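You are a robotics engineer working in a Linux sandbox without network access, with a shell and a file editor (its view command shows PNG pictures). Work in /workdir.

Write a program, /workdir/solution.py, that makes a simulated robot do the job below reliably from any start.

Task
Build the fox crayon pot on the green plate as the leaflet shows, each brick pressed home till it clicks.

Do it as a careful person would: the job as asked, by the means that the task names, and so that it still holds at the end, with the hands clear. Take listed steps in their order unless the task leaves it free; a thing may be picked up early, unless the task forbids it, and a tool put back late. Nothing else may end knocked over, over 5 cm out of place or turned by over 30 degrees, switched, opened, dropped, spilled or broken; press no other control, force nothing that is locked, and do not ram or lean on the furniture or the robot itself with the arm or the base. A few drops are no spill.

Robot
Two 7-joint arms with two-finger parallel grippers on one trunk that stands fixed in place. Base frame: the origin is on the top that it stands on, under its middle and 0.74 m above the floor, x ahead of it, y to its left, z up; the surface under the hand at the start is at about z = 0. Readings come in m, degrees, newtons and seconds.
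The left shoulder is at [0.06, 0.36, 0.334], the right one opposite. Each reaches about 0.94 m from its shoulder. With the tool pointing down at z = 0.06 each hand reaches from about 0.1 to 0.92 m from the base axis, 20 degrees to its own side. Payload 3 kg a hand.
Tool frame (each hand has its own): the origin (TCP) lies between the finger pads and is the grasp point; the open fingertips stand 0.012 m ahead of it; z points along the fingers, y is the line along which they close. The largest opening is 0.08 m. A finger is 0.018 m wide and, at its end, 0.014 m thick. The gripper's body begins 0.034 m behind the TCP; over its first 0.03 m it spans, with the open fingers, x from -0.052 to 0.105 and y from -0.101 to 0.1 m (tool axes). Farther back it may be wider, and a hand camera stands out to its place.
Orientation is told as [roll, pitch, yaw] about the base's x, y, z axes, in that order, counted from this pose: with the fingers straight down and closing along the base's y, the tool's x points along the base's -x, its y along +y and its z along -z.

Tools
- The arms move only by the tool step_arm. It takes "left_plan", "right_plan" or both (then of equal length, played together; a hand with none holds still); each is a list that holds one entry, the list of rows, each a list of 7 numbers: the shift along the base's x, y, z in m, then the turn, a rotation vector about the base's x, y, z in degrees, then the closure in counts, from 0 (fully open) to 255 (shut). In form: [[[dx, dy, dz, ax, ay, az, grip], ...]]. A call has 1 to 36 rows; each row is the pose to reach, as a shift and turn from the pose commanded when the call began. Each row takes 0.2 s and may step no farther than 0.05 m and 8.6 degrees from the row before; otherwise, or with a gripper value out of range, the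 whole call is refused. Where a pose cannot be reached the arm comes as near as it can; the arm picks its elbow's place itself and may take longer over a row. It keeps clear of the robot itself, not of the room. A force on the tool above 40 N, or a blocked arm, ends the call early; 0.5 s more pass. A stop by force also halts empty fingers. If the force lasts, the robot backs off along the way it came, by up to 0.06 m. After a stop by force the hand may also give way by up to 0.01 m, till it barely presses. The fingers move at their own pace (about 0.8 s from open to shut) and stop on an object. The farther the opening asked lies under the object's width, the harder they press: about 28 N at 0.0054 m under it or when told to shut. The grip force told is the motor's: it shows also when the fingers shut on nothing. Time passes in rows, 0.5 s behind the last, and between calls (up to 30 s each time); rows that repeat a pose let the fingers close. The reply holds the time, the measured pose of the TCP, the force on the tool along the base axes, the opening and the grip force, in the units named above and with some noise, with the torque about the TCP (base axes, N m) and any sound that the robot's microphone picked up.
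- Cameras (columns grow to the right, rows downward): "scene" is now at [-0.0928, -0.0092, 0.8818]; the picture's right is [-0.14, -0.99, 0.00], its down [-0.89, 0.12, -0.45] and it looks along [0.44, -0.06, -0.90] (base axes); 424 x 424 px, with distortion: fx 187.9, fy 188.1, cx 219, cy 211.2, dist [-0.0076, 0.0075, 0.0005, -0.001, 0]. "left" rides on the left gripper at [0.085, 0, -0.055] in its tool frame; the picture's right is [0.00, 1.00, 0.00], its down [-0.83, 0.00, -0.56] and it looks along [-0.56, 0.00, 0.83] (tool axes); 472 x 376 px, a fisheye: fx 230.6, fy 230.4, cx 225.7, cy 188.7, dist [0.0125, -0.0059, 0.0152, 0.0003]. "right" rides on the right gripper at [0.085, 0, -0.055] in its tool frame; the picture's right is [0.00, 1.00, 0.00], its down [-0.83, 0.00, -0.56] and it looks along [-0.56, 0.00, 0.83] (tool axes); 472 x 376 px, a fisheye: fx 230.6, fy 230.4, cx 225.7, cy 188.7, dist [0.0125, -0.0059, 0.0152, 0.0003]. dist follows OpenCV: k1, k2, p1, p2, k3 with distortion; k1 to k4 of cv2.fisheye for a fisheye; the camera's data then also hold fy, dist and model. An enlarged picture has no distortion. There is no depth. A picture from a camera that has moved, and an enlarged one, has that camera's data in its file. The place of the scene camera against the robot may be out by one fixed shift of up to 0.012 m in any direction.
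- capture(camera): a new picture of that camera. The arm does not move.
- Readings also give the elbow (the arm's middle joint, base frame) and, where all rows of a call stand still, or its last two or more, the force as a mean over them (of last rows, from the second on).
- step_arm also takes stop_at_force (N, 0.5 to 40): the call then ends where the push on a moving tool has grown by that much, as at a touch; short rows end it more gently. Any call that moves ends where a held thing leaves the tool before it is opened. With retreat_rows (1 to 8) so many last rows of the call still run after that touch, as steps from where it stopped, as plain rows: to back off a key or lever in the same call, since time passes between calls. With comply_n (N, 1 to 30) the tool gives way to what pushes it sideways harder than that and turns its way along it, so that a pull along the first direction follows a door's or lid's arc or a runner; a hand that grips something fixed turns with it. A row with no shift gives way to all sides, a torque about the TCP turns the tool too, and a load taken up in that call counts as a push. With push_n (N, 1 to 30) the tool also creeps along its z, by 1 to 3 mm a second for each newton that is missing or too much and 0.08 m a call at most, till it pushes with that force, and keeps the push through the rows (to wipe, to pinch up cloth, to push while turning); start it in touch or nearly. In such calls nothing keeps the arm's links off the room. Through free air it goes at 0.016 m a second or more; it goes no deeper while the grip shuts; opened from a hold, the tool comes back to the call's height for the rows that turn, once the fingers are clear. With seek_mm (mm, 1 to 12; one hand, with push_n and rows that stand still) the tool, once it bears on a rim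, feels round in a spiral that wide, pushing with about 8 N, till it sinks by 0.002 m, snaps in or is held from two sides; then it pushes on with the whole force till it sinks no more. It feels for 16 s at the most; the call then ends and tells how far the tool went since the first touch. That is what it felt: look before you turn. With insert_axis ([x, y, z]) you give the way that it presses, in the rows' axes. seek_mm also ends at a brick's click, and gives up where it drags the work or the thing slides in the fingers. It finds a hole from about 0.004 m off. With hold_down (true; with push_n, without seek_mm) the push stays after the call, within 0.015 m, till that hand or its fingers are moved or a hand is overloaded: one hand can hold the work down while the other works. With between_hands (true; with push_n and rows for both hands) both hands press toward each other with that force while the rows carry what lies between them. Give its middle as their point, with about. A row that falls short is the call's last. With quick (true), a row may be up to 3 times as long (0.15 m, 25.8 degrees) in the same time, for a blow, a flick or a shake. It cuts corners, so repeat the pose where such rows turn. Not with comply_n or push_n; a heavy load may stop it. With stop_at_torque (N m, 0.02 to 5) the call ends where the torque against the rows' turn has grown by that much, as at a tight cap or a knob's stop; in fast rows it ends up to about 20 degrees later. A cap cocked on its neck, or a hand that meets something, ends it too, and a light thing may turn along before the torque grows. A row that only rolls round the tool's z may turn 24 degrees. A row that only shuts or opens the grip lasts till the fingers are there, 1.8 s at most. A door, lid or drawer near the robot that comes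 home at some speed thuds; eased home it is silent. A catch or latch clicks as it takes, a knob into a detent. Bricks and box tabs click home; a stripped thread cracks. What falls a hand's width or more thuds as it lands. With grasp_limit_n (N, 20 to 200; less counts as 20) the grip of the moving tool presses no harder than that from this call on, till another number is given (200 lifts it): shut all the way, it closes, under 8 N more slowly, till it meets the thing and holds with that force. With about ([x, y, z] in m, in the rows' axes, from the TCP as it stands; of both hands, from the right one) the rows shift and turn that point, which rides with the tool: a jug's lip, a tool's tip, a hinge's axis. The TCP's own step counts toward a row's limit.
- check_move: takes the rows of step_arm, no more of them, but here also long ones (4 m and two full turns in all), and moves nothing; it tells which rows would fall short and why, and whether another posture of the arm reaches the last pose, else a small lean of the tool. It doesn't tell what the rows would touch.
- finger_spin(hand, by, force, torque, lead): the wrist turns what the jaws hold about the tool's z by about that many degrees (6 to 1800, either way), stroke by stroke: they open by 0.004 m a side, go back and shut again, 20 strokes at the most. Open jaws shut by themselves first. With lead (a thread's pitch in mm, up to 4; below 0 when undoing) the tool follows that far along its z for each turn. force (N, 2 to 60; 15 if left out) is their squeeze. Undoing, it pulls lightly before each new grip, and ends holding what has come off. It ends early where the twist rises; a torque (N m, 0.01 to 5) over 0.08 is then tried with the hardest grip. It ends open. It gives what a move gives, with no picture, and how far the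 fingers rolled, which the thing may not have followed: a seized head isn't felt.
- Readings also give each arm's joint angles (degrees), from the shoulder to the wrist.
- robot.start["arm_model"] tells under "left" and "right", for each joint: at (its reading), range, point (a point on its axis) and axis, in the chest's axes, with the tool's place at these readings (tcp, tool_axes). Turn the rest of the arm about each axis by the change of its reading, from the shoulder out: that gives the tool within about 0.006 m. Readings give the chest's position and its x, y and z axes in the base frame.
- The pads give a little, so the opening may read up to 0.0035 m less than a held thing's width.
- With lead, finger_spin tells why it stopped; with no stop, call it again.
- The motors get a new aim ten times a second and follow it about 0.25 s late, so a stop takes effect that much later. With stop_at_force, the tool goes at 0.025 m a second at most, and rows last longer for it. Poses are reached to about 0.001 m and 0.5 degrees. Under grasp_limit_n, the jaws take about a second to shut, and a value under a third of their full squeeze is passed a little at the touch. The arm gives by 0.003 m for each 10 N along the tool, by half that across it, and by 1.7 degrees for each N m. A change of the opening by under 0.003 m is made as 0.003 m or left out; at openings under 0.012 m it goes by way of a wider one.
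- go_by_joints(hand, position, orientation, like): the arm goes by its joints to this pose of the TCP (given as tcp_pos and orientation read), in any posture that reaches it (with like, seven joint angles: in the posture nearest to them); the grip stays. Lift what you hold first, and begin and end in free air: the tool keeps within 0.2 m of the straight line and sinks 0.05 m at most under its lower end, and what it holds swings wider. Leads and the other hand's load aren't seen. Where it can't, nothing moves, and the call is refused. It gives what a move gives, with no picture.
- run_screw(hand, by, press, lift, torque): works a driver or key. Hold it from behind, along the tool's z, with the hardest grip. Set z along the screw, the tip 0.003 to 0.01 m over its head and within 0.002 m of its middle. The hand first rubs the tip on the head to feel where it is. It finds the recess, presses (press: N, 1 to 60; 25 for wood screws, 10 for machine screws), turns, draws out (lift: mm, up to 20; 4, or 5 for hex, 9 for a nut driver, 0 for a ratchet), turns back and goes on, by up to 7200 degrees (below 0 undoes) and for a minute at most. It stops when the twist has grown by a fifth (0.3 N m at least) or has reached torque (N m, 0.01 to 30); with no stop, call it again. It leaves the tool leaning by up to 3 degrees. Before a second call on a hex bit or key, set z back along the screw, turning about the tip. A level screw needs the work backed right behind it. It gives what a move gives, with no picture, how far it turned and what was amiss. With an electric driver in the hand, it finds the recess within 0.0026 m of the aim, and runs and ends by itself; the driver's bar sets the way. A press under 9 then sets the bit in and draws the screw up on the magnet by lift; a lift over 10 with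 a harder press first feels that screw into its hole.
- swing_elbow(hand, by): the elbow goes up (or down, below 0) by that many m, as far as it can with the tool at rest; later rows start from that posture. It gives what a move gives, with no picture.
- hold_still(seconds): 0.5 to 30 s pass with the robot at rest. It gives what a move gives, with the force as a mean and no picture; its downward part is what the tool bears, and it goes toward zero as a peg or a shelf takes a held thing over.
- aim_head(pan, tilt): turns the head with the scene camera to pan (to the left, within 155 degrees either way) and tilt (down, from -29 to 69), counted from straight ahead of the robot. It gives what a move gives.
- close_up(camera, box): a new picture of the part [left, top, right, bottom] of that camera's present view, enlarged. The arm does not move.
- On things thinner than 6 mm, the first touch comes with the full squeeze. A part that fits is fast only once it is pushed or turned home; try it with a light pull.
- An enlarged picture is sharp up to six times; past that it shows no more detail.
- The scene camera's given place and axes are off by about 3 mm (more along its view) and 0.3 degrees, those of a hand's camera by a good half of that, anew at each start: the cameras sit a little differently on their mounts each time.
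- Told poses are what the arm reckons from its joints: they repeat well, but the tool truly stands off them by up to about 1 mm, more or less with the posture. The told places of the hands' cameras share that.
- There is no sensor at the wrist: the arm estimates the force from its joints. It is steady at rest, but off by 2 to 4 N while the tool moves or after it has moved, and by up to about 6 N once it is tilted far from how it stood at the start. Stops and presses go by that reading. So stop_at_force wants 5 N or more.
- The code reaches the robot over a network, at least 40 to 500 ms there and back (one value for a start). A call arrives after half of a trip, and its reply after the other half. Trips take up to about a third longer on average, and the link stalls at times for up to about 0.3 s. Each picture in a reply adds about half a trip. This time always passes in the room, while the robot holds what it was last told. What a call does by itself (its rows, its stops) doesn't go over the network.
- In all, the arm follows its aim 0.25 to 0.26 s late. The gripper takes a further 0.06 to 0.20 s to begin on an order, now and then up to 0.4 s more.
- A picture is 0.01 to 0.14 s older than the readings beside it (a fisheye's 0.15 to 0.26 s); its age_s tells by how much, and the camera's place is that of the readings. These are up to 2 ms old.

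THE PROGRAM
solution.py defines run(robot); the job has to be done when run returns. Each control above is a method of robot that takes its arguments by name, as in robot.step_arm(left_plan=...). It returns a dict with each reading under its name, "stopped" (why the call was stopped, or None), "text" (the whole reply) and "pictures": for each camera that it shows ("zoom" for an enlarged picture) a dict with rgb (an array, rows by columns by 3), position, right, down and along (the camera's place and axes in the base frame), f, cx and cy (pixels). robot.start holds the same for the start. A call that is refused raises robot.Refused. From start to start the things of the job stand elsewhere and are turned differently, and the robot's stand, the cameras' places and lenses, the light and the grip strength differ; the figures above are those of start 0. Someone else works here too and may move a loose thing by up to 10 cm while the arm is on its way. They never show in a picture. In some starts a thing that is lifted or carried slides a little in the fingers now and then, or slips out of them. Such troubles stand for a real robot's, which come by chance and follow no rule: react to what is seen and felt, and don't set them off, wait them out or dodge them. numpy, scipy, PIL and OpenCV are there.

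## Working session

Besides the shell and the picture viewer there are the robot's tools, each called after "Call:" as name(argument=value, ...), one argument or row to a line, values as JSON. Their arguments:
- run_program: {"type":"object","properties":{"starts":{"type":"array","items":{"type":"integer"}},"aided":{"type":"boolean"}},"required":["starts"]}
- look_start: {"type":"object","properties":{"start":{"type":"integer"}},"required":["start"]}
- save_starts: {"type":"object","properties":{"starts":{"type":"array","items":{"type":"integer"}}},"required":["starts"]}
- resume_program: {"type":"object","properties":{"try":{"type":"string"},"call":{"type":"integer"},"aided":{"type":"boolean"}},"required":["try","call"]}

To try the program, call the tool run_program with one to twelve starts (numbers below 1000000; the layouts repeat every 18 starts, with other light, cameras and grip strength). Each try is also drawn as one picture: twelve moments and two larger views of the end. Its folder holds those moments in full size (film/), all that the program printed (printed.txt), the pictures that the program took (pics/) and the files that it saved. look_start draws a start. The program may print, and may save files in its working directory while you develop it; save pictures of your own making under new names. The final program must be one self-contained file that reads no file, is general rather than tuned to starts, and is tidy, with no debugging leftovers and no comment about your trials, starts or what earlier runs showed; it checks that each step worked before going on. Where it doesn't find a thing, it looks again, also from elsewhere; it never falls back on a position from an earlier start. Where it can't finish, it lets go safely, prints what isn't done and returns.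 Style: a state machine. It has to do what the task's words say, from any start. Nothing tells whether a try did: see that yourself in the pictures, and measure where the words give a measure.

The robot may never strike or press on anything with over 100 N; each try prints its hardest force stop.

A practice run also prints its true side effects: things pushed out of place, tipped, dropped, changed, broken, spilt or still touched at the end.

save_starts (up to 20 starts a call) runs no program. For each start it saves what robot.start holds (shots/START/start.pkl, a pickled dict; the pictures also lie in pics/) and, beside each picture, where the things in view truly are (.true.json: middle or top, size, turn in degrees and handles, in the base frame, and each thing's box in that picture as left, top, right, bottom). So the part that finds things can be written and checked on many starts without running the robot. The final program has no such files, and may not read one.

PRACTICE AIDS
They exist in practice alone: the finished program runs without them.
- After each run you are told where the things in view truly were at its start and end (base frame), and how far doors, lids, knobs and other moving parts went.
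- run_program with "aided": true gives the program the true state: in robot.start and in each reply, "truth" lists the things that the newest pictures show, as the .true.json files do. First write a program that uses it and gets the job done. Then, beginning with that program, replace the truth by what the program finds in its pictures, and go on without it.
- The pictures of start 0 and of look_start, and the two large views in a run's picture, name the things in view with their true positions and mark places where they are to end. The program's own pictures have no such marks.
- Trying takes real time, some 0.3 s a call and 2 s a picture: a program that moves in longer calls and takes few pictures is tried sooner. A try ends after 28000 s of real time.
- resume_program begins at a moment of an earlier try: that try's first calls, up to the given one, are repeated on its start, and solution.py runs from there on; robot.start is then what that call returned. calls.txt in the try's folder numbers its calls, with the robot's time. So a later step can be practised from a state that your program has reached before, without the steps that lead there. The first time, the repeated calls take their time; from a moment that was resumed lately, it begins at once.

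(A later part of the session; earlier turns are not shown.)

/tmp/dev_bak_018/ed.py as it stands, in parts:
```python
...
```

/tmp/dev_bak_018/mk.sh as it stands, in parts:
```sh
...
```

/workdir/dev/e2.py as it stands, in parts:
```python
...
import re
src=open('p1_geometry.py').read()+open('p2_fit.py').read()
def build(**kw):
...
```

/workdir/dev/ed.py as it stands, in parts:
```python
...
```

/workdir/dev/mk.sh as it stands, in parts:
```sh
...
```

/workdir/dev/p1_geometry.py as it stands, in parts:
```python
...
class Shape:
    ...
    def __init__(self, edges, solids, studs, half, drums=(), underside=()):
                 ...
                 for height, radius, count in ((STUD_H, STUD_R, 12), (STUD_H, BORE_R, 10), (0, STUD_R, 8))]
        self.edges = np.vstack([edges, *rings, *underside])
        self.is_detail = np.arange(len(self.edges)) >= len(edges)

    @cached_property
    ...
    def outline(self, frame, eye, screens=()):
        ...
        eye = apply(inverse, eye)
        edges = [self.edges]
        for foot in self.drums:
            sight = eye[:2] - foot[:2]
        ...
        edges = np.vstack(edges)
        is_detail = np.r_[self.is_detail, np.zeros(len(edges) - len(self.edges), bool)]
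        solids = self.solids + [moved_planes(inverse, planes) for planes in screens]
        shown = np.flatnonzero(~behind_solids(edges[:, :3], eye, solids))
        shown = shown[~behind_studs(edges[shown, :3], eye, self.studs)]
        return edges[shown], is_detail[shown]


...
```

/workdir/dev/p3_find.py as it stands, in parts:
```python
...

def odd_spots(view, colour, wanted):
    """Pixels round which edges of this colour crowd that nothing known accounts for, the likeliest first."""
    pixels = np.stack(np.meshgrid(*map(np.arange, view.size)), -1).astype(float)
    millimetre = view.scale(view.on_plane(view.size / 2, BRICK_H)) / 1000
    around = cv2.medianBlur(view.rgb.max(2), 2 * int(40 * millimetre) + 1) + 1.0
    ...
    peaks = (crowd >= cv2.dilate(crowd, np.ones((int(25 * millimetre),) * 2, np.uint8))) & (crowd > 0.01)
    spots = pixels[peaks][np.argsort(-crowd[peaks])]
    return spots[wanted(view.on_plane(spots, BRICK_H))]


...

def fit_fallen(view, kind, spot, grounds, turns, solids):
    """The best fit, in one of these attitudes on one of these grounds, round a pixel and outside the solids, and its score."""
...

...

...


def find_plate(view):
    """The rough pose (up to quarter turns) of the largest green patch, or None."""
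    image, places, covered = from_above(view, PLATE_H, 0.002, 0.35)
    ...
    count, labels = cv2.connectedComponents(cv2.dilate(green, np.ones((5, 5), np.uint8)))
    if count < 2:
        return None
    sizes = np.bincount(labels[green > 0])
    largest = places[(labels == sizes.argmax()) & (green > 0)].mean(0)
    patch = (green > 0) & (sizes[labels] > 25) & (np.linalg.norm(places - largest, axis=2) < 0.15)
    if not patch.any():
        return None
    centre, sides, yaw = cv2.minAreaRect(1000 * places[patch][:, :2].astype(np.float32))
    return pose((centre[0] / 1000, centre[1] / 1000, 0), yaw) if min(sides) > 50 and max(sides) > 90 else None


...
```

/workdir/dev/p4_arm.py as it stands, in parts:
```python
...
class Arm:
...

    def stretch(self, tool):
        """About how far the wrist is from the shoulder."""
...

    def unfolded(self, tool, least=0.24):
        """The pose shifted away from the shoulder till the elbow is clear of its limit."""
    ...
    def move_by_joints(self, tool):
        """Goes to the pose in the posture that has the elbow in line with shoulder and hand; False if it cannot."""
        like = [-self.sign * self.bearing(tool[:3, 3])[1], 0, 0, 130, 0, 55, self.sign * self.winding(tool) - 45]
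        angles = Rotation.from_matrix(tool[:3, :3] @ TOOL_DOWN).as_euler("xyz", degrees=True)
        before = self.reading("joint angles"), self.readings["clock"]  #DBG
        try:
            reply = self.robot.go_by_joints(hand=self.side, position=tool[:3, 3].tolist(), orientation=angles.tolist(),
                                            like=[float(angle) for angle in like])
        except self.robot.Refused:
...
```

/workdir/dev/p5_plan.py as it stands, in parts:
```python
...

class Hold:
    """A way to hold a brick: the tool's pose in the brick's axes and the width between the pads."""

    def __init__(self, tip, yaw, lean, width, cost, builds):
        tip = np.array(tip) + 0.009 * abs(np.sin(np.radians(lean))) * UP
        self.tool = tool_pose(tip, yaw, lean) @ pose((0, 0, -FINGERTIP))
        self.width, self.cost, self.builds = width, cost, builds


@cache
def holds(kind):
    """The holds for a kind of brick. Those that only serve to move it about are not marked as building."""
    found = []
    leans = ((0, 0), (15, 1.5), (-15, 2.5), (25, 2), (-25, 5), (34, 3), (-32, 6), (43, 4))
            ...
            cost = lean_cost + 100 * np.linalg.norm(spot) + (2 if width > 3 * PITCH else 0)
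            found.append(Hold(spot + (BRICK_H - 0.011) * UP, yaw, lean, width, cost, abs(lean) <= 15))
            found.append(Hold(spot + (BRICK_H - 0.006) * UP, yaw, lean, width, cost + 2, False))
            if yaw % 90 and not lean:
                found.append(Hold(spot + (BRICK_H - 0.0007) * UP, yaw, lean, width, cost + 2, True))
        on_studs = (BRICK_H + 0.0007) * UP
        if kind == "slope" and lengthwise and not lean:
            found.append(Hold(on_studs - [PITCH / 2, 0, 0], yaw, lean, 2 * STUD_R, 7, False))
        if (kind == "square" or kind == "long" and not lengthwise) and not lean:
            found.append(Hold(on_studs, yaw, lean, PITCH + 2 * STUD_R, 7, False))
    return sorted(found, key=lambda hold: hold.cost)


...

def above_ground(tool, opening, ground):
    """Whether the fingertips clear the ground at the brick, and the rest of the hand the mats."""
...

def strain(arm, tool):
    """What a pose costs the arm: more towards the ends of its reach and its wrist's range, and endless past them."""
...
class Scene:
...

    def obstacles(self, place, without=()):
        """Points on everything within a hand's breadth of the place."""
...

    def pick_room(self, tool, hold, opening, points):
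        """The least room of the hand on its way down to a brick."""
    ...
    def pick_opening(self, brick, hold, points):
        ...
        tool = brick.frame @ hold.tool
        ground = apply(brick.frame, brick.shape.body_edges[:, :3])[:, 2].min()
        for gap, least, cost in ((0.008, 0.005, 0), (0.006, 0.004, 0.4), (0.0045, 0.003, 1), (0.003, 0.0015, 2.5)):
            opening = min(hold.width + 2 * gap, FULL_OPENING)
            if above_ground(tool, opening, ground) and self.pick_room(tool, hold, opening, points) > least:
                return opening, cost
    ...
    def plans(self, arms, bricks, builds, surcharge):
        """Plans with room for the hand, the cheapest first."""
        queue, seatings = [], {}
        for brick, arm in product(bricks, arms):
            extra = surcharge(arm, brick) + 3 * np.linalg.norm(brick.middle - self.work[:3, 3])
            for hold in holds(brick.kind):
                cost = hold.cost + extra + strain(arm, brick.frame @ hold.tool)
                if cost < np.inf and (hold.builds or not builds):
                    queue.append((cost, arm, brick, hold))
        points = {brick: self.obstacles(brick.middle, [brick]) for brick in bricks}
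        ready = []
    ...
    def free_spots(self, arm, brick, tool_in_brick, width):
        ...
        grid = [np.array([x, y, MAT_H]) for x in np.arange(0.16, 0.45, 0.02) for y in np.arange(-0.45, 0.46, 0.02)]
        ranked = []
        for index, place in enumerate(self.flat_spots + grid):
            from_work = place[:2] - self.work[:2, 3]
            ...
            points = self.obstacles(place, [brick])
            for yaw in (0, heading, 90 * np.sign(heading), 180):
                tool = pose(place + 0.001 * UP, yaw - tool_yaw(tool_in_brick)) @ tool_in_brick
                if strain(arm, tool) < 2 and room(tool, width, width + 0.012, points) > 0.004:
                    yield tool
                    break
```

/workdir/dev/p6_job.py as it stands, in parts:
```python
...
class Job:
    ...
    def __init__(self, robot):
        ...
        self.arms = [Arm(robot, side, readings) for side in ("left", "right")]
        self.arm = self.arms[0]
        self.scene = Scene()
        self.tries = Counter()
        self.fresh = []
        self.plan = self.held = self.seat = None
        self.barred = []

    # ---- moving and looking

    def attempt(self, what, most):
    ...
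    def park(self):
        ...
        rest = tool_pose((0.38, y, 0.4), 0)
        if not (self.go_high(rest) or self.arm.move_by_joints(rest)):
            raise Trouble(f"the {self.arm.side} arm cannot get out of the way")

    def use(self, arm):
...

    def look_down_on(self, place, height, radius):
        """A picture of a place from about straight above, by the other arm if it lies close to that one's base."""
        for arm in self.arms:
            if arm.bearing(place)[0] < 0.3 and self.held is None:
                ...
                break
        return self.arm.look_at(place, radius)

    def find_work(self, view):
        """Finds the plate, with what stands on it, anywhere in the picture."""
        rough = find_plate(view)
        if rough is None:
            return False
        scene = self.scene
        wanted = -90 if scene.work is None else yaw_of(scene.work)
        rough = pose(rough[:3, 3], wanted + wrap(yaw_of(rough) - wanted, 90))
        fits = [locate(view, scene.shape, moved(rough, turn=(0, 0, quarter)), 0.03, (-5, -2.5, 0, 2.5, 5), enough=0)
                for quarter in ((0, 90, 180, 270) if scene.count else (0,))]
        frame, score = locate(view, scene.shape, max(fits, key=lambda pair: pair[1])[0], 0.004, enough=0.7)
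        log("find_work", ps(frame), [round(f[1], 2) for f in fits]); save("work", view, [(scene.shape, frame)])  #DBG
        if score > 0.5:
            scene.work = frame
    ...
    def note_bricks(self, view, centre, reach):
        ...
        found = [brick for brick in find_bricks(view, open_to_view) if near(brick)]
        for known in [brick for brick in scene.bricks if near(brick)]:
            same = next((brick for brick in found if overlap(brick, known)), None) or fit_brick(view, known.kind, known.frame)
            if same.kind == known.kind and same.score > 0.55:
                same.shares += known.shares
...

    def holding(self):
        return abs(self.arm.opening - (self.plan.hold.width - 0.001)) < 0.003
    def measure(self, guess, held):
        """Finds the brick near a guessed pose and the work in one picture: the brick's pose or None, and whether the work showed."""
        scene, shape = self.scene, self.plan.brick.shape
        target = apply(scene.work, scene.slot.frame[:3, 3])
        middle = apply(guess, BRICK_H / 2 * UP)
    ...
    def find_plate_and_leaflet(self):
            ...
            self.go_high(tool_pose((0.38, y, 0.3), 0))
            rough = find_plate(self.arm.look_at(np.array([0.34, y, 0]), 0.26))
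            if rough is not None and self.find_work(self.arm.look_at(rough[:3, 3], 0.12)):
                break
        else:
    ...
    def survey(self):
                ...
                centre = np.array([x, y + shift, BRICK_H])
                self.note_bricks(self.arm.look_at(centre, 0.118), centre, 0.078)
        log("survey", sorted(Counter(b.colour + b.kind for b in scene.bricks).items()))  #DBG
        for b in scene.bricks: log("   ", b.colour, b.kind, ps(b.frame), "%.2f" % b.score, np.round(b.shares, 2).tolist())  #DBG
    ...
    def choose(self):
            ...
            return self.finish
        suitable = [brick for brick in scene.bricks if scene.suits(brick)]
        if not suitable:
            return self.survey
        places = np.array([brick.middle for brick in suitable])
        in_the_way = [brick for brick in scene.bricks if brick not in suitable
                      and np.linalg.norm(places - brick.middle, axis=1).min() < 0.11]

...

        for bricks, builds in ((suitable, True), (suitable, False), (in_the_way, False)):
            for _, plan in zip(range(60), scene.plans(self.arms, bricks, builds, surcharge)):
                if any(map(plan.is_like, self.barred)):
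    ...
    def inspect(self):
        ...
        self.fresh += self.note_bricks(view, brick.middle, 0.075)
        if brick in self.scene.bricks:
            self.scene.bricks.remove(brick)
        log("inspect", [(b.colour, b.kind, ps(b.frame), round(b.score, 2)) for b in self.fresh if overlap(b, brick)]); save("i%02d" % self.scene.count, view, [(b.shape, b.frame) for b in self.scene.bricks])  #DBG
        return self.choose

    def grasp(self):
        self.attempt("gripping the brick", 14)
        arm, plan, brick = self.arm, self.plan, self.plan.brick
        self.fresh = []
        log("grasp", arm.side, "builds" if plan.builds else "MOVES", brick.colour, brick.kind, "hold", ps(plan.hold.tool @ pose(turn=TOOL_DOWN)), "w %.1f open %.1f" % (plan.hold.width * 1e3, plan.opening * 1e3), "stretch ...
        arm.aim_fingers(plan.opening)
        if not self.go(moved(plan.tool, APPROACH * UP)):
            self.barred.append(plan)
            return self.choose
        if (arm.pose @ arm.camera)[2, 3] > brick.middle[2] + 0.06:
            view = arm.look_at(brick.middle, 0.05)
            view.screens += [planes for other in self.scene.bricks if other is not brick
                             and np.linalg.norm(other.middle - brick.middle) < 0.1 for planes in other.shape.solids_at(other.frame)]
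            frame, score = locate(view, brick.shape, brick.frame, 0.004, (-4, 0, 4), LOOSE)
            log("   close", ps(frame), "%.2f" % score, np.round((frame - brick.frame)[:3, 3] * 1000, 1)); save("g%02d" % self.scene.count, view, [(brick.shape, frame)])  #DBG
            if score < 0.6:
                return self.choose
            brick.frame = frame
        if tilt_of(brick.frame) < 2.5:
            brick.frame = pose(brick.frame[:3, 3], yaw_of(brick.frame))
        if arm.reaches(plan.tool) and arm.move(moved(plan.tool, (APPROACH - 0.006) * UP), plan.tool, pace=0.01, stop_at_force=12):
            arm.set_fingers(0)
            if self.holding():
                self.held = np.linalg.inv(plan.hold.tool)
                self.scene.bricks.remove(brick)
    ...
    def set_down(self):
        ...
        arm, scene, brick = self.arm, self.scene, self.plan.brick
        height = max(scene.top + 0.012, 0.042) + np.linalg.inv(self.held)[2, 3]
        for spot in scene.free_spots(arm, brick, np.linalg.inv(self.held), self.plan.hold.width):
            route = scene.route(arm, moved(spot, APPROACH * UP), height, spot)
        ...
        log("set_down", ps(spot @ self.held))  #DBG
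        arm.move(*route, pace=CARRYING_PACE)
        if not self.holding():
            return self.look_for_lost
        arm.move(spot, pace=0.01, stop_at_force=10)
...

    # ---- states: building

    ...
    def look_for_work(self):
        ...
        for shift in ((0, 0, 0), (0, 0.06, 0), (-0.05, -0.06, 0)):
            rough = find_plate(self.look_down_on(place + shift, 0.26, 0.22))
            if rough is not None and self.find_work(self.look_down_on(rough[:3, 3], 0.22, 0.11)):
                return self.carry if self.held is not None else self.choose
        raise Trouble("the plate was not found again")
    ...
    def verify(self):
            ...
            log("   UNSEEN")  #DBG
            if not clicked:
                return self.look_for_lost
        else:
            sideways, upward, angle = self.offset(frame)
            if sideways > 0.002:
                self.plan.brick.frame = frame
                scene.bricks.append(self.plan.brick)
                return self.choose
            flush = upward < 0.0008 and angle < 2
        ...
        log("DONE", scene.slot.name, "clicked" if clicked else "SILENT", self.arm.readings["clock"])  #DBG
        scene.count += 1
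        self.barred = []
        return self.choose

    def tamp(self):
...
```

View /tmp/m.png

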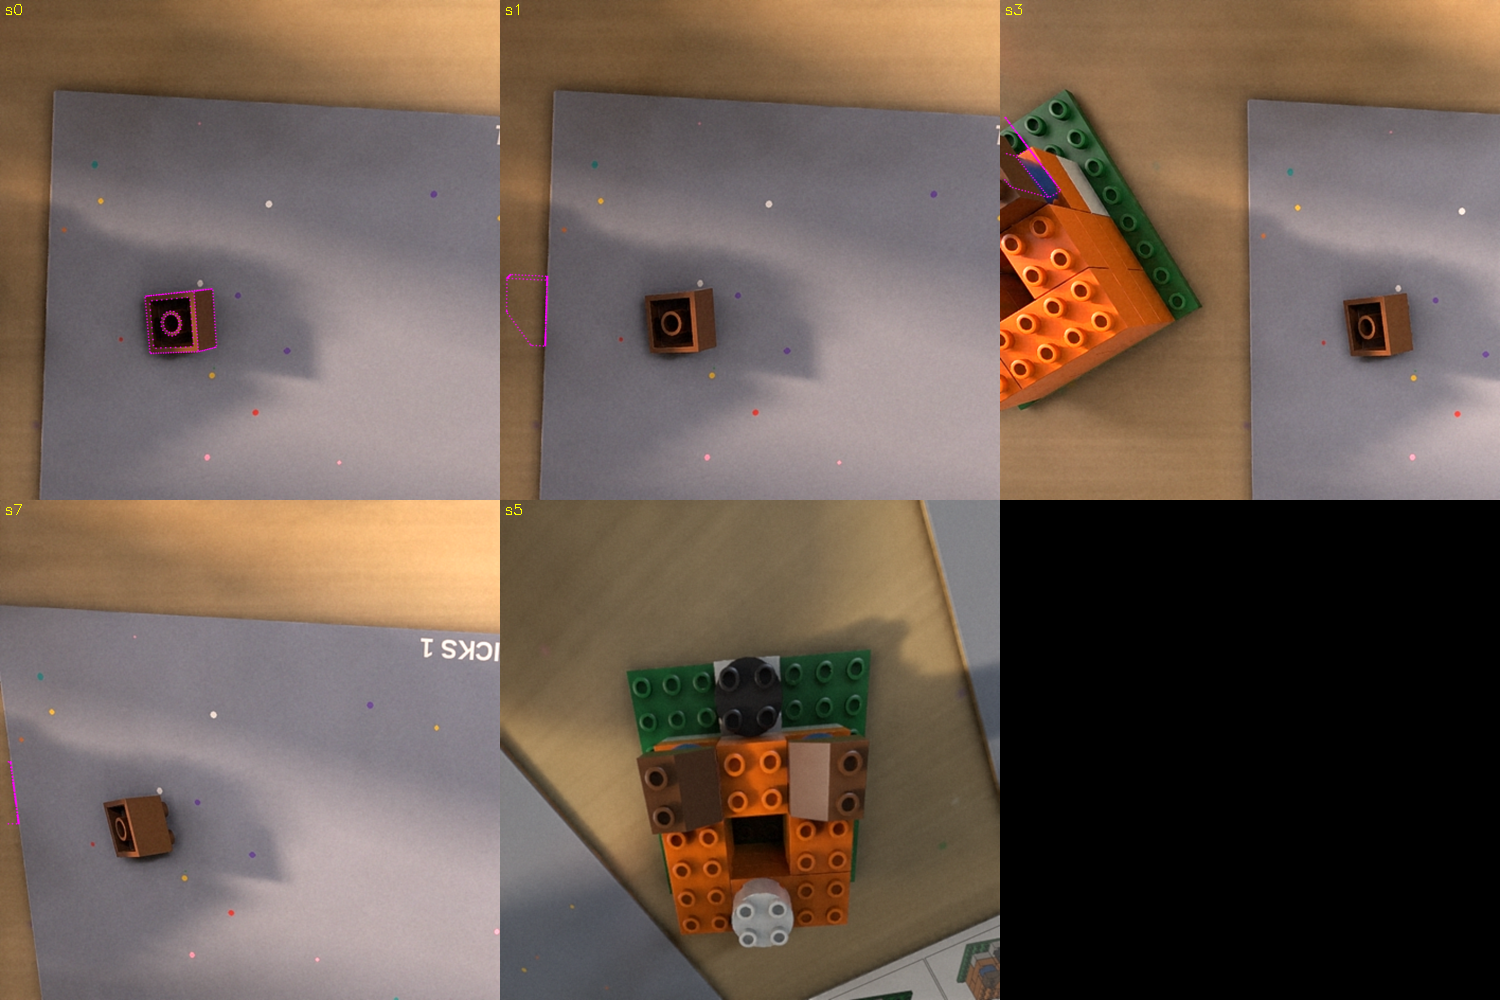

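```bash
cd /workdir/dev && python3 - <<'E'
from ed import *
G='p1_geometry.py'
sub(G,[("""        self.edges = np.vstack([edges, *rings, *underside])
        self.is_detail = np.arange(len(self.edges)) >= len(edges)
""","""        self.edges = np.vstack([edges, *rings])
        self.underside = list(underside)
"""),
("        edges = [self.edges]\n","        edges = [self.edges] + (self.underside if unit(eye)[2] < -0.25 else [])\n        details = range(len(self.body_edges), sum(map(len, edges)))\n"),
("        is_detail = np.r_[self.is_detail, np.zeros(len(edges) - len(self.edges), bool)]\n",""),
("return edges[shown], is_detail[shown]","return edges[shown], (shown >= details.start) & (shown < details.stop)"),
])
D='p3_find.py'
sub(D,[(between(D,'def fit_fallen','def find_plate'),'''def fit_fallen(view, colour, kind, place, grounds, turns, solids):
    """The brick that is seen in line with a place, in one of these attitudes on one of these grounds, or None."""
    shape = SHAPES[kind]

    def possible(frame):
        return (shape.lowest(frame) > -0.008 and view.inside(view.project(apply(frame, shape.edges[:, :3]))).all()
                and not inside_solids(apply(frame, shape.studs * [1, 1, 0.5]), solids).any())

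    frames = []
    for turn, ground in product(turns, grounds):
        centred = pose(turn=turn) @ pose(-BRICK_H / 2 * UP)
        frames.append(moved(centred, view.on_plane(view.project(place), ground - shape.lowest(centred))))
    starts = [frame for _, frame in search(view, shape, frames, 0.0175, 0.0025, 120)[:400] if possible(frame)]
    starts = [frame for _, frame in search(view, shape, starts[:80], 0.0026, 0.0013, 250)]
    fits = [settle(view, shape, refine([view], shape, start, LOOSE, start=0.0025), LOOSE) for start in starts[:16]]
    fits = sorted((fit for fit in fits if possible(fit[0])), key=lambda pair: -pair[1])
    fits += [locate(view, shape, frame, 0.003, slack=LOOSE) for frame, _ in fits[:2]]
    for frame, score in sorted(fits, key=lambda pair: -pair[1]):
        log("      fallen", ps(frame), "%.2f" % score, np.round(colour_shares(view, shape, frame), 2)) if score == max(f[1] for f in fits) else 0  #DBG
        if score > 0.66 and possible(frame) and colour_shares(view, shape, frame)[COLOURS.index(colour)] > 0.15:
            return Brick(kind, frame, score, [np.array(COLOURS) == colour] * 9)
    return None


'''),
('''    """Pixels round which edges of this colour crowd that nothing known accounts for, the likeliest first."""
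    pixels = np.stack(np.meshgrid(*map(np.arange, view.size)), -1).astype(float)
''','''    """Places in line with crowds of edges of this colour that nothing known accounts for, the likeliest first."""
    pixels = np.stack(np.meshgrid(*map(np.arange, view.size)), -1).astype(float)
'''),
("def odd_spots(view, colour, wanted):","def odd_spots(view, colour):"),
("""    spots = pixels[peaks][np.argsort(-crowd[peaks])]
    return spots[wanted(view.on_plane(spots, BRICK_H))]
""","""    return view.on_plane(pixels[peaks][np.argsort(-crowd[peaks])], BRICK_H)
"""),
('''    """The rough pose (up to quarter turns) of the largest green patch, or None."""''','''    """The rough poses (up to quarter turns) that the plate may have, by the green that shows of it."""'''),
("    if count < 2:\n        return None\n","    if count < 2:\n        return []\n"),
("    if not patch.any():\n        return None\n","    if patch.sum() < 200:\n        return []\n"),
("""    return pose((centre[0] / 1000, centre[1] / 1000, 0), yaw) if min(sides) > 50 and max(sides) > 90 else None
""","""    hidden = [(0,) if side > 105 else (side - 128, 128 - side) for side in sides]
    return [pose((centre[0] / 1000, centre[1] / 1000, 0), yaw) @ pose((x / 2000, y / 2000, 0)) for x, y in product(*hidden)]
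"""),
])
A='p4_arm.py'
sub(A,[(between(A,'    def stretch(self','    def unfolded'),'''    def wrist(self, tool):
        """About where the forearm ends."""
        axis = tool[:3, 2]
        flange = tool[:3, 3] - 0.207 * axis
        outward = (flange - self.shoulder) * [1, 1, 0]
        return flange - 0.088 * unit(outward - (outward @ axis) * axis)

    def stretch(self, tool):
        return np.linalg.norm(self.wrist(tool) - self.shoulder)

'''),
("""        like = [-self.sign * self.bearing(tool[:3, 3])[1], 0, 0, 130, 0, 55, self.sign * self.winding(tool) - 45]
""","""        like = np.array(self.reading("joint angles"))
        like[::2] = -self.sign * self.bearing(tool[:3, 3])[1], 0, 0, self.sign * self.winding(tool) - 45
"""),
("""orientation=angles.tolist(),
                                            like=[float(angle) for angle in like])""","""orientation=angles.tolist(), like=like.tolist())"""),
])
L='p5_plan.py'
sub(L,[(between(L,'class Hold:','@cache'),'''class Hold:
    """A way to hold a brick: the tool's pose in the brick's axes and the width between the pads."""

    def __init__(self, tool, width, cost, builds):
        self.tool, self.width, self.cost, self.builds = tool, width, cost, builds


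def tips_at(point, yaw, lean):
    """The tool's pose that has the fingertips reach down to a point."""
    return tool_pose(point + 0.009 * abs(np.sin(np.radians(lean))) * UP, yaw, lean) @ pose((0, 0, -FINGERTIP))


'''),
("def holds(kind):\n    \"\"\"The holds for a kind of brick.","def upright_holds(kind):\n    \"\"\"The holds for a kind of brick."),
("Hold(spot + (BRICK_H - 0.011) * UP, yaw, lean, width","Hold(tips_at(spot + (BRICK_H - 0.011) * UP, yaw, lean), width"),
("Hold(spot + (BRICK_H - 0.006) * UP, yaw, lean, width","Hold(tips_at(spot + (BRICK_H - 0.006) * UP, yaw, lean), width"),
("Hold(spot + (BRICK_H - 0.0007) * UP, yaw, lean, width","Hold(tips_at(spot + (BRICK_H - 0.0007) * UP, yaw, lean), width"),
("Hold(on_studs - [PITCH / 2, 0, 0], yaw, lean, 2","Hold(tips_at(on_studs - [PITCH / 2, 0, 0], yaw, lean), 2"),
("Hold(on_studs, yaw, lean, PITCH","Hold(tips_at(on_studs, yaw, lean), PITCH"),
("""    return sorted(found, key=lambda hold: hold.cost)
""",'''    return found


def way_down(shape, tool_in_brick, width):
    """(cost, tool's pose over the origin) for setting a held brick down as nearly upright as the hand allows."""
    held = np.linalg.inv(tool_in_brick)
    ways = []
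    for tool in [tool_in_brick] + [tool_pose((0, 0, 0), 0, lean) for lean in range(-35, 56, 5)]:
        frame = tool @ held
        tool = moved(tool, (*-apply(frame, BRICK_H / 2 * UP)[:2], MAT_H + 0.001 - shape.lowest(frame)))
        drop = max(0.0, MAT_H - headroom(tool, width + 0.012, MAT_H) - MAT_H)
        if drop < 0.01:
            ways.append((tilt_of(frame) / 10 + 400 * drop, moved(tool, drop * UP)))
    return min(ways, key=lambda way: way[0])


def turning_holds(brick):
    """Holds for a fallen brick, by two of its sides, with the cost of how far from upright they leave it."""
    sides = [(brick.frame[:3, axis], 2 * brick.shape.half[axis]) for axis in (0, 1)]
    if brick.kind == "round":
        level = unit(np.cross(UP, brick.frame[:3, 2]))
        sides = [(rotation(turn * brick.frame[:3, 2]) @ level, sides[0][1]) for turn in (0, 45, 90, 135)]
    found = []
    for (axis, width), sense in product(sides, (1, -1)):
        x, y, z = sense * axis
        incline = np.degrees(np.arcsin(np.clip(z, -1, 1)))
        narrow_side = brick.kind == "slope" and abs(axis @ brick.frame[:3, 0]) > 0.9
        middle = apply(brick.frame, (0, 0, 0.004) if narrow_side else (-0.003 * (brick.kind == "slope"), 0, BRICK_H / 2))
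        for roll, lean, back in product({incline, incline - np.clip(incline, -18, 18)}, (-32, -25, -15, 0, 15, 25, 34, 43, 50), (4, 9, 13)):
            if abs(roll) < 30 and (roll == incline or abs(incline) > 6):
                turn = rotation([0, 0, np.degrees(np.arctan2(-x, y))]) @ rotation([roll, 0, 0]) @ tool_pose((0, 0, 0), 0, lean)[:3, :3]
                tool = np.linalg.inv(brick.frame) @ pose(middle, turn=turn) @ pose((0, 0, -back / 1000))
                cost = 1 + abs(lean) / 25 + abs(roll - incline) / 10 + back / 8 + 1.5 * (brick.kind == "long" and width < 3 * PITCH)
                found.append(Hold(tool, width, cost + way_down(brick.shape, tool, width)[0], False))
    return found


def holds(brick):
    tilt = tilt_of(brick.frame)
    return (upright_holds(brick.kind) if tilt < 35 else []) + (turning_holds(brick) if tilt > 16 else [])
'''),
(between(L,'def above_ground','def strain'),'''def headroom(tool, opening, ground):
    """How far the hand could sink before the fingertips near the ground at the brick, or the rest of it the mats."""
    fingers = corners_of(finger_boxes(opening, opening))
    return min(apply(tool, fingers)[:, 2].min() - ground - 0.002, apply(tool, HAND_CORNERS)[:, 2].min() - MAT_H - 0.004)


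'''),
("drop = max(0.0, MAT_H - headroom(tool, width + 0.012, MAT_H) - MAT_H)","drop = max(0.0, -headroom(tool, width + 0.012, MAT_H))"),
("""        ground = apply(brick.frame, brick.shape.body_edges[:, :3])[:, 2].min()
""","""        ground = min(brick.shape.lowest(brick.frame), MAT_H + 0.002)
"""),
("if above_ground(tool, opening, ground) and","if headroom(tool, opening, ground) > 0 and"),
("            for hold in holds(brick.kind):\n                cost = hold.cost + extra + strain(arm, brick.frame @ hold.tool)\n                if cost < np.inf and (hold.builds or not builds):\n                    queue.append((cost, arm, brick, hold))\n",
 "            for hold in offered[brick]:\n                cost = hold.cost + extra + strain(arm, brick.frame @ hold.tool)\n                if cost < np.inf and self.wrist_is_clear(arm, brick.frame @ hold.tool):\n                    queue.append((cost, arm, brick, hold))\n"),
("        queue, seatings = [], {}\n","        queue, seatings = [], {}\n        offered = {brick: [hold for hold in holds(brick) if hold.builds or not builds] for brick in bricks}\n"),
("    def pick_room(self",'''    def wrist_is_clear(self, arm, tool):
        """Whether the wrist, which a leaning hand brings low, keeps off the table, the work and the leaflet."""
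        if tool[2, 2] < -0.94:
            return True
        joints = np.array([apply(tool, (0, 0, -0.16)), apply(tool, (0, 0, -0.24)), arm.wrist(tool)])
        points = np.vstack([apply(self.work, self.shape.studs), self.leaflet.skin[::3]])
        return joints[:, 2].min() > 0.1 and np.linalg.norm(joints[:, None] - points, axis=2).min() > 0.075

    def pick_room(self'''),
("""        ranked = []
        for index, place""","""        lowered = way_down(brick.shape, tool_in_brick, width)[1]
        ranked = []
        for index, place"""),
("""            for yaw in (0, heading, 90 * np.sign(heading), 180):
                tool = pose(place + 0.001 * UP, yaw - tool_yaw(tool_in_brick)) @ tool_in_brick
                if strain(arm, tool) < 2 and room(tool, width, width + 0.012, points) > 0.004:
""","""            for yaw in (0, heading, 90 * np.sign(heading), 180, heading + 180):
                tool = pose(place * [1, 1, 0], yaw - tool_yaw(lowered)) @ lowered
                if strain(arm, tool) < 2 and self.wrist_is_clear(arm, tool) and room(tool, width, width + 0.012, points) > 0.004:
"""),
("    def obstacles(self",'''    def lacks(self, colour, kind):
        """Whether fewer such bricks are known than the rest of the model takes."""
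        have, need = (sum((each.colour, each.kind) == (colour, kind) for each in things) for things in (self.bricks, MODEL[self.count:]))
        return have < need

    def over_plate(self, place, margin):
        return np.abs(apply(np.linalg.inv(self.work), place)[:2]).max() < 4 * PITCH + margin

    def things(self, place, reach):
        """(shape, pose) of the work and the loose bricks that lie within reach of a place."""
        things = [(self.shape, self.work)] if self.over_plate(place, reach) else []
        return things + [(brick.shape, brick.frame) for brick in self.bricks if np.linalg.norm(brick.middle - place) < reach + 0.03]

    def obstacles(self'''),
])
J='p6_job.py'
sub(J,[("        self.barred = []\n\n    # ---- moving","        self.barred = []\n        self.lost = None\n\n    # ---- moving"),
("""        if not (self.go_high(rest) or self.arm.move_by_joints(rest)):
            raise Trouble(f"the {self.arm.side} arm cannot get out of the way")
""","""        arm = self.arm
        risen = arm.move(*self.scene.climb(arm, arm.aim, 0.26))
        if not (risen and arm.move_by_joints(rest) or self.go_high(rest) or arm.move_by_joints(rest)):
            raise Trouble(f"the {arm.side} arm cannot get out of the way")
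"""),
(between(J,'        rough = find_plate(view)','        frame, score = locate(view, scene.shape, max(fits'),'''        scene = self.scene
        wanted = -90 if scene.work is None else yaw_of(scene.work)
        roughs = [pose(rough[:3, 3], wanted + wrap(yaw_of(rough) - wanted, 90) + quarter)
                  for rough in find_plate(view) for quarter in ((0, 90, 180, 270) if scene.count else (0,))]
        fits = [locate(view, scene.shape, rough, 0.024, (-5, -2.5, 0, 2.5, 5), enough=0) for rough in roughs]
        if not fits:
            return False
'''),
("""            rough = find_plate(self.arm.look_at(np.array([0.34, y, 0]), 0.26))
            if rough is not None and self.find_work(self.arm.look_at(rough[:3, 3], 0.12)):
""","""            roughs = find_plate(self.arm.look_at(np.array([0.34, y, 0]), 0.26))
            if roughs and self.find_work(self.arm.look_at(np.mean(roughs, 0)[:3, 3], 0.12)):
"""),
("""            rough = find_plate(self.look_down_on(place + shift, 0.26, 0.22))
            if rough is not None and self.find_work(self.look_down_on(rough[:3, 3], 0.22, 0.11)):
""","""            roughs = find_plate(self.look_down_on(place + shift, 0.28, 0.22))
            if roughs and self.find_work(self.look_down_on(np.mean(roughs, 0)[:3, 3], 0.26, 0.13)):
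"""),
("""        for known in [brick for brick in scene.bricks if near(brick)]:
            same = next((brick for brick in found if overlap(brick, known)), None) or fit_brick(view, known.kind, known.frame)
""","""        if scene.over_plate(centre, reach):
            view.screens += scene.shape.solids_at(scene.work)
        for known in [brick for brick in scene.bricks if near(brick)]:
            same = next((brick for brick in found if overlap(brick, known)), None) or fit_brick(view, known.kind, known.frame)
"""),
("    def holding(self):",'''    def note_fallen(self, view, colour, kind, anyhow):
        """Seeks such a brick lying on any of its faces, or anyhow, where the picture shows something unknown."""
        scene = self.scene
        centre = view.on_plane(view.size / 2, BRICK_H)
        if scene.over_plate(centre, 0.05):
            frame, score = locate(view, scene.shape, scene.work, 0.012, (-4, 0, 4), enough=0.6)
            scene.work = frame if score > 0.55 else scene.work
        for thing in scene.things(centre, 0.2):
            discount(view, *thing)
        spots = odd_spots(view, colour)
        spots = spots[~scene.leaflet.covers(spots) & ~behind_solids(spots, view.eye, view.screens[:7])]
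        save("odd", view, [], spots[:3])  #DBG
        for spot in spots[:3]:
            view = self.arm.look_at(spot, 0.07)
            things = scene.things(spot, 0.07)
            for thing in things:
                discount(view, *thing)
            solids = [planes for shape, frame in things for planes in shape.solids_at(frame)]
            view.screens += solids
            grounds = [MAT_H / 2] + list(np.arange(PLATE_H + STUD_H, scene.top + 0.001, BRICK_H)) * scene.over_plate(spot, 0.04)
            turns = Rotation.random(6000 // len(grounds)).as_matrix() if anyhow else resting_turns(kind)
            brick = fit_fallen(view, colour, kind, spot, grounds, turns, solids)
            save("fallen", view, [(brick.shape, brick.frame)] if brick else [])  #DBG
            if brick:
                log("FOUND", colour, kind, ps(brick.frame), "tilt %.0f" % tilt_of(brick.frame))  #DBG
                scene.bricks.append(brick)
                return

    def holding(self):'''),
("""                self.note_bricks(self.arm.look_at(centre, 0.118), centre, 0.078)
""","""                view = self.arm.look_at(centre, 0.118)
                self.note_bricks(view, centre, 0.078)
                if again and scene.lacks(scene.slot.colour, scene.slot.kind):
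                    self.note_fallen(view, scene.slot.colour, scene.slot.kind, anyhow=False)
"""),
("""        suitable = [brick for brick in scene.bricks if scene.suits(brick)]
        if not suitable:
            return self.survey
        places = np.array([brick.middle for brick in suitable])
        in_the_way = [brick for brick in scene.bricks if brick not in suitable
""","""        astray = [brick for brick in scene.bricks if scene.over_plate(brick.middle, 0.02)]
        wanted = astray or [brick for brick in scene.bricks if scene.suits(brick)]
        if not wanted:
            return self.survey
        places = np.array([brick.middle for brick in wanted])
        in_the_way = [brick for brick in scene.bricks if brick not in wanted
"""),
("        for bricks, builds in ((suitable, True), (suitable, False), (in_the_way, False)):\n",
 "        for bricks, builds in ((list(filter(scene.suits, wanted)), True), (wanted, False), (in_the_way, False)):\n"),
("""        if brick in self.scene.bricks:
            self.scene.bricks.remove(brick)
""","""        if brick in self.scene.bricks:
            self.scene.bricks.remove(brick)
        self.lost = brick
"""),
("""[(b.shape, b.frame) for b in self.scene.bricks])  #DBG
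        return self.choose
""","""[(b.shape, b.frame) for b in self.scene.bricks])  #DBG
        return self.choose if any(overlap(brick, other) for other in self.fresh) else self.seek

    def seek(self):
        \"\"\"Looks for a brick that has gone from its place or from the fingers, round about there, till it is found.\"\"\"
        scene, lost = self.scene, self.lost
        again = self.attempt("finding a lost brick", 10)
        sides = [(0, 0, 0), (0, 0.09, 0), (0, -0.09, 0), (-0.09, 0, 0), (0.09, 0, 0)]
        for index, shift in enumerate(np.roll(sides, again * (again > 3), 0)):
            if not scene.lacks(lost.colour, lost.kind):
                break
            place = lost.middle * [1, 1, 0] + BRICK_H * UP
            view = self.look_down_on(place + shift, 0.22, 0.15, toward=place + shift / 2)
            save("lost", view, [])  #DBG
            self.note_bricks(view, place + shift / 2, 0.115)
            for anyhow in (False, True)[:1 + (index < 3)]:
                if scene.lacks(lost.colour, lost.kind):
                    self.note_fallen(view, lost.colour, lost.kind, anyhow)
        for brick, turn in product(filter(scene.suits, scene.bricks), SYMMETRY[scene.slot.kind]):
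            self.seat = scene.slot.frame @ pose(yaw=turn)
            sideways, upward, angle = self.offset(brick.frame)
            if sideways < 0.0015 and upward < STUD_H + 0.003 and angle < 4:
                scene.bricks.remove(brick)
                self.look_down_on(brick.middle, scene.top + 0.05, 0.1)
                return self.verify
        return self.choose
"""),
("""    def look_down_on(self, place, height, radius):
        \"\"\"A picture of a place from about straight above, by the other arm if it lies close to that one's base.\"\"\"
""","""    def look_down_on(self, place, height, radius, toward=None):
        \"\"\"A picture from about straight above a place, by the other arm if it lies close to that one's base.\"\"\"
"""),
("        return self.arm.look_at(place, radius)\n","        return self.arm.look_at(place if toward is None else toward, radius)\n"),
("""            view.screens += [planes for other in self.scene.bricks if other is not brick
                             and np.linalg.norm(other.middle - brick.middle) < 0.1 for planes in other.shape.solids_at(other.frame)]
""","""            view.screens += [planes for shape, frame in self.scene.things(brick.middle, 0.07)
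                             if frame is not brick.frame for planes in shape.solids_at(frame)]
"""),
("        height = max(scene.top + 0.012, 0.042) + np.linalg.inv(self.held)[2, 3]\n",
 "        height = max(scene.top + 0.012, 0.042) + (0.04 if tilt_of(brick.frame) > 16 else np.linalg.inv(self.held)[2, 3])\n"),
(between(J,"        arm.move(*route, pace=CARRYING_PACE)","    # ---- states: building"),'''        if arm.move(*route, pace=CARRYING_PACE):
            arm.move(spot, pace=0.01, stop_at_force=10)
        if not self.holding():
            return self.slipped
        if arm.pose[2, 3] > spot[2, 3] + 0.012:
            self.attempt("putting the brick down", 6)
            scene.flat_spots = []
            return self.set_down
        brick.frame = arm.pose @ self.held
        self.let_go(0.006)
        if tilt_of(brick.frame) > 16:
            self.lost = brick
            return self.seek
        scene.bricks.append(brick)
        return self.choose

    def slipped(self):
        """The brick has left the fingers: the hand rises, and it is sought from there."""
        self.lost = self.plan.brick
        self.lost.frame = self.arm.pose @ self.held
        log("LOST", ps(self.lost.frame))  #DBG
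        self.held = None
        self.arm.move(moved(self.arm.aim, 0.03 * UP))
        self.arm.set_fingers(FULL_OPENING)
        return self.seek

'''),
("""            if not clicked:
                return self.look_for_lost
""","""            if not clicked:
                self.lost = self.plan.brick
                self.lost.frame = scene.work @ self.seat
                return self.seek
"""),
])
s=open(J).read().replace("self.look_for_lost","self.slipped"); open(J,'w').write(s)
E
./mk.sh; python3 -m pyflakes ../solution.py 2>&1 | head
```

```text
1849 ../solution.py
python3.13: No module named pyflakes
```

```bash
cd /workdir/dev && python3 - <<'E'
from ed import *
J='p6_job.py'
sub(J,[("        scene, shape = self.scene, self.plan.brick.shape\n","        scene, shape = self.scene, SHAPES[self.scene.slot.kind]\n"),
("                scene.bricks.remove(brick)\n                self.look_down_on","                scene.bricks.remove(brick)\n                self.plan.brick = brick\n                self.look_down_on"),
("        scene.count += 1\n        self.barred = []\n","        scene.count += 1\n        self.barred = []\n        self.arm.snaps.clear()\n"),
("            scene.bricks.append(self.plan.brick)\n                return","            scene.bricks.append(self.plan.brick)\n                return"),
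])
E
cat > exp_drop.py <<'E'

_carry = Job.carry
_done = set()
def carry(self):
    arm, scene = self.arm, self.scene
    if scene.count in _done:
        return _carry(self)
    _done.add(scene.count)
    rng = np.random.default_rng(int(abs(scene.middle_y) * 1e5) + scene.count)
    way = scene.seating(arm, np.linalg.inv(self.held), self.plan.hold.width, 0.0003)
    if way is None:
        return _carry(self)
    self.seat = way[1]
    hover = self.hover()
    part = rng.choice([0.3, 0.5, 0.7, 0.8, 0.9, 1.0])
    spot = hover.copy(); spot[:2, 3] = part * hover[:2, 3] + (1 - part) * arm.aim[:2, 3]
    if part < 0.75:
        spot = tool_pose(spot[:3, 3] + 0.02 * UP, arm.bearing(spot[:3, 3])[1], rng.choice([-30, 40, 50]))
    ok = self.go(spot, spot[2, 3], CARRYING_PACE)
    log("SABOTAGE", scene.count, part, ok, ps(arm.pose @ self.held))
    arm.set_fingers(self.plan.hold.width + 0.01)
    return self.slipped
Job.carry = carry
E
./mk.sh exp_drop.py
```

```text
1874 ../solution.py
```

Call:
run_program(
  starts=[2],
)

```text
start 2: the program crashed; ended at 126 s after 94 calls; force stops 0; side effects: none; picture: runs/021_start2/film.png
truly, at the start (base frame, m): green base plate middle [0.37, 0.087, 0.005], turned -92.0 degrees; white two-by-four brick middle [0.46, -0.097, 0.018], turned -102.0 degrees; white two-by-two brick middle [0.319, -0.31, 0.018], turned -136.0 degrees; white two-by-two brick middle [0.266, -0.033, 0.015], turned -17.0 degrees; orange two-by-two brick middle [0.389, -0.086, 0.018], turned -24.0 degrees; orange two-by-four brick middle [0.455, -0.189, 0.018], turned -69.0 degrees; orange two-by-four brick middle [0.318, 0.274, 0.018], turned -91.0 degrees; orange two-by-four brick middle [0.378, -0.175, 0.018], turned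 -88.0 degrees; orange two-by-four brick middle [0.235, 0.336, 0.018], turned 45.0 degrees; orange two-by-four brick middle [0.246, 0.258, 0.018], turned -164.0 degrees; orange two-by-four brick middle [0.316, -0.17, 0.018], turned -67.0 degrees; black round brick middle [0.439, 0.26, 0.018], turned 33.0 degrees; orange two-by-two brick middle [0.432, 0.325, 0.018], turned 36.0 degrees; orange two-by-four brick middle [0.304, 0.378, 0.018], turned 87.0 degrees; orange two-by-four brick middle [0.38, 0.302, 0.018], turned 93.0 degrees; orange two-by-two brick middle [0.227, -0.235, 0.018], turned 81.0 degrees
truly, at the end (base frame, m): green base plate middle [0.37, 0.087, 0.005], turned -92.0 degrees; white two-by-four brick middle [0.338, 0.088, 0.022], turned 178.0 degrees; white two-by-two brick middle [0.319, -0.31, 0.018], turned -136.0 degrees; white two-by-two brick middle [0.266, -0.033, 0.015], turned -17.0 degrees; orange two-by-two brick middle [0.389, -0.086, 0.018], turned -25.0 degrees; orange two-by-four brick middle [0.455, -0.189, 0.018], turned -69.0 degrees; orange two-by-four brick middle [0.318, 0.274, 0.018], turned -91.0 degrees; orange two-by-four brick middle [0.378, -0.175, 0.018], turned -88.0 degrees; orange two-by-four brick middle [0.235, 0.336, 0.018], turned 45.0 degrees; orange two-by-four brick middle [0.246, 0.258, 0.018], turned -164.0 degrees; orange two-by-four brick middle [0.316, -0.17, 0.018], turned -67.0 degrees; black round brick middle [0.439, 0.26, 0.018], turned 33.0 degrees; orange two-by-two brick middle [0.432, 0.325, 0.018], turned 36.0 degrees; orange two-by-four brick middle [0.304, 0.378, 0.018], turned 87.0 degrees; orange two-by-four brick middle [0.38, 0.302, 0.018], turned 93.0 degrees; orange two-by-two brick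 middle [0.227, -0.235, 0.018], turned 81.0 degrees
Traceback (most recent call last):
  File "solution.py", line 1831, in run
    state = state()
  File "solution.py", line 1603, in seek
    self.note_fallen(view, lost.colour, lost.kind, anyhow)
    ~~~~~~~~~~~~~~~~^^^^^^^^^^^^^^^^^^^^^^^^^^^^^^^^^^^^^^
  File "solution.py", line 1402, in note_fallen
    grounds = [MAT_H / 2] + list(np.arange(PLATE_H + STUD_H, scene.top + 0.001, BRICK_H)) * scene.over_plate(spot, 0.04)
                            ~~~~~~~~~~~~~~~~~~~~~~~~~~~~~~~~~~~~~~~~~~~~~~~~~~~~~~~~~~~~~~^~~~~~~~~~~~~~~~~~~~~~~~~~~~~~
TypeError: can't multiply sequence by non-int of type 'numpy.bool'
```

```bash
cd /workdir/dev && python3 - <<'E'
from ed import *
sub('p6_job.py',[("""            grounds = [MAT_H / 2] + list(np.arange(PLATE_H + STUD_H, scene.top + 0.001, BRICK_H)) * scene.over_plate(spot, 0.04)
""","""            grounds = [MAT_H / 2, *np.arange(PLATE_H + STUD_H, scene.top + 0.001 if scene.over_plate(spot, 0.04) else 0, BRICK_H)]
""")])
E
./mk.sh exp_drop.py; export OMP_NUM_THREADS=1; python3 - <<'E'
from t import *
M=load(1,2,3,4,5)
for kind in ('long','square','round','slope'):
    sh=M['SHAPES'][kind]
    for turn in M['resting_turns'](kind)[::45][1:]:
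        F=M['pose']((0.35,0.2,0),turn=turn); F=M['moved'](F,(0,0,0.006-sh.lowest(F)))
        b=M['Brick'](kind,F,1,[np.eye(5)[0]]); t=time.time()
        hs=[h for h in M['holds'](b) if M['headroom'](F@h.tool,h.width+0.012,0.006)>0]
        h=min(hs,key=lambda h:h.cost); c,tool=M['way_down'](sh,h.tool,h.width); B=tool@np.linalg.inv(h.tool)
        lean=lambda T:np.degrees(np.arcsin(T[2,0]))
        print(kind,'tilt %.0f'%M['tilt_of'](F),len(hs),'w %.0f lean %.0f -> %.0f end tilt %.0f drop %.1f cost %.1f'%(h.width*1e3,lean(F@h.tool),lean(tool),M['tilt_of'](B),(sh.lowest(B)-0.006)*1e3,h.cost),'%.1fs'%(time.time()-t))
E
```

```text
1874 ../solution.py
long tilt 180 84 w 64 lean -25 -> 45 end tilt 110 drop 1.0 cost 13.5 0.2s
long tilt 90 46 w 64 lean -25 -> 45 end tilt 20 drop 1.0 cost 4.5 0.1s
long tilt 90 54 w 32 lean -32 -> 45 end tilt 13 drop 1.0 cost 5.6 0.1s
square tilt 180 84 w 32 lean -25 -> 45 end tilt 110 drop 1.0 cost 13.5 0.1s
square tilt 90 46 w 32 lean -25 -> 45 end tilt 20 drop 1.0 cost 4.5 0.1s
round tilt 180 168 w 32 lean -25 -> 50 end tilt 105 drop 2.1 cost 13.4 0.3s
round tilt 90 46 w 32 lean -25 -> 45 end tilt 20 drop 1.0 cost 4.5 0.2s
round tilt 90 46 w 32 lean -25 -> 45 end tilt 20 drop 1.0 cost 4.5 0.2s
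round tilt 90 46 w 32 lean -25 -> 45 end tilt 20 drop 1.0 cost 4.5 0.2s
round tilt 90 46 w 32 lean -25 -> 45 end tilt 20 drop 1.0 cost 4.5 0.2s
slope tilt 180 92 w 32 lean -32 -> 50 end tilt 98 drop 1.0 cost 13.2 0.1s
slope tilt 90 46 w 32 lean -32 -> 45 end tilt 13 drop 1.5 cost 5.4 0.1s
slope tilt 90 46 w 32 lean -32 -> 45 end tilt 13 drop 1.5 cost 5.4 0.1s
slope tilt 90 34 w 32 lean -15 -> 45 end tilt 30 drop 1.0 cost 5.1 0.1s
slope tilt 140 28 w 32 lean -25 -> 50 end tilt 65 drop 1.0 cost 9.6 0.1s
```

Call:
run_program(
  starts=[2],
)

```text
start 2: the program crashed; ended at 385 s after 259 calls; force stops 0; side effects: none; picture: runs/022_start2/film.png
truly, at the start (base frame, m): green base plate middle [0.37, 0.087, 0.005], turned -92.0 degrees; white two-by-four brick middle [0.46, -0.097, 0.018], turned -102.0 degrees; white two-by-two brick middle [0.319, -0.31, 0.018], turned -136.0 degrees; white two-by-two brick middle [0.266, -0.033, 0.015], turned -17.0 degrees; orange two-by-two brick middle [0.389, -0.086, 0.018], turned -24.0 degrees; orange two-by-four brick middle [0.455, -0.189, 0.018], turned -69.0 degrees; orange two-by-four brick middle [0.318, 0.274, 0.018], turned -91.0 degrees; orange two-by-four brick middle [0.378, -0.175, 0.018], turned -88.0 degrees; orange two-by-four brick middle [0.235, 0.336, 0.018], turned 45.0 degrees; orange two-by-four brick middle [0.246, 0.258, 0.018], turned -164.0 degrees; orange two-by-four brick middle [0.316, -0.17, 0.018], turned -67.0 degrees; black round brick middle [0.439, 0.26, 0.018], turned 33.0 degrees; orange two-by-two brick middle [0.432, 0.325, 0.018], turned 36.0 degrees; orange two-by-four brick middle [0.304, 0.378, 0.018], turned 87.0 degrees; orange two-by-four brick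 middle [0.38, 0.302, 0.018], turned 93.0 degrees; orange two-by-two brick middle [0.227, -0.235, 0.018], turned 81.0 degrees
truly, at the end (base frame, m): green base plate middle [0.371, 0.088, 0.005], turned -92.0 degrees; white two-by-four brick middle [0.339, 0.089, 0.018], turned 178.0 degrees; white two-by-two brick middle [0.356, 0.12, 0.018], turned -92.0 degrees; white two-by-two brick middle [0.302, -0.028, 0.012], turned 1.0 degrees; orange two-by-two brick middle [0.389, -0.086, 0.018], turned -25.0 degrees; orange two-by-four brick middle [0.455, -0.189, 0.018], turned -69.0 degrees; orange two-by-four brick middle [0.318, 0.274, 0.018], turned -91.0 degrees; orange two-by-four brick middle [0.378, -0.175, 0.018], turned -88.0 degrees; orange two-by-four brick middle [0.235, 0.336, 0.018], turned 45.0 degrees; orange two-by-four brick middle [0.246, 0.258, 0.018], turned -164.0 degrees; orange two-by-four brick middle [0.316, -0.17, 0.018], turned -67.0 degrees; black round brick middle [0.439, 0.26, 0.018], turned 33.0 degrees; orange two-by-two brick middle [0.432, 0.325, 0.018], turned 36.0 degrees; orange two-by-four brick middle [0.304, 0.378, 0.018], turned 87.0 degrees; orange two-by-four brick middle [0.38, 0.302, 0.018], turned 93.0 degrees; orange two-by-two brick middle [0.227, -0.235, 0.018], turned 81.0 degrees
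Traceback (most recent call last):
  File "solution.py", line 1831, in run
    state = state()
  File "solution.py", line 1540, in survey
    for b in scene.bricks: log("   ", b.colour, b.kind, ps(b.frame), "%.2f" % b.score, np.round(b.shares, 2).tolist())  #DBG
                                                                                       ~~~~~~~~^^^^^^^^^^^^^
numpy._core._exceptions._UFuncOutputCastingError: Cannot cast ufunc 'multiply' output from dtype('float64') to dtype('bool') with casting rule 'same_kind'
```

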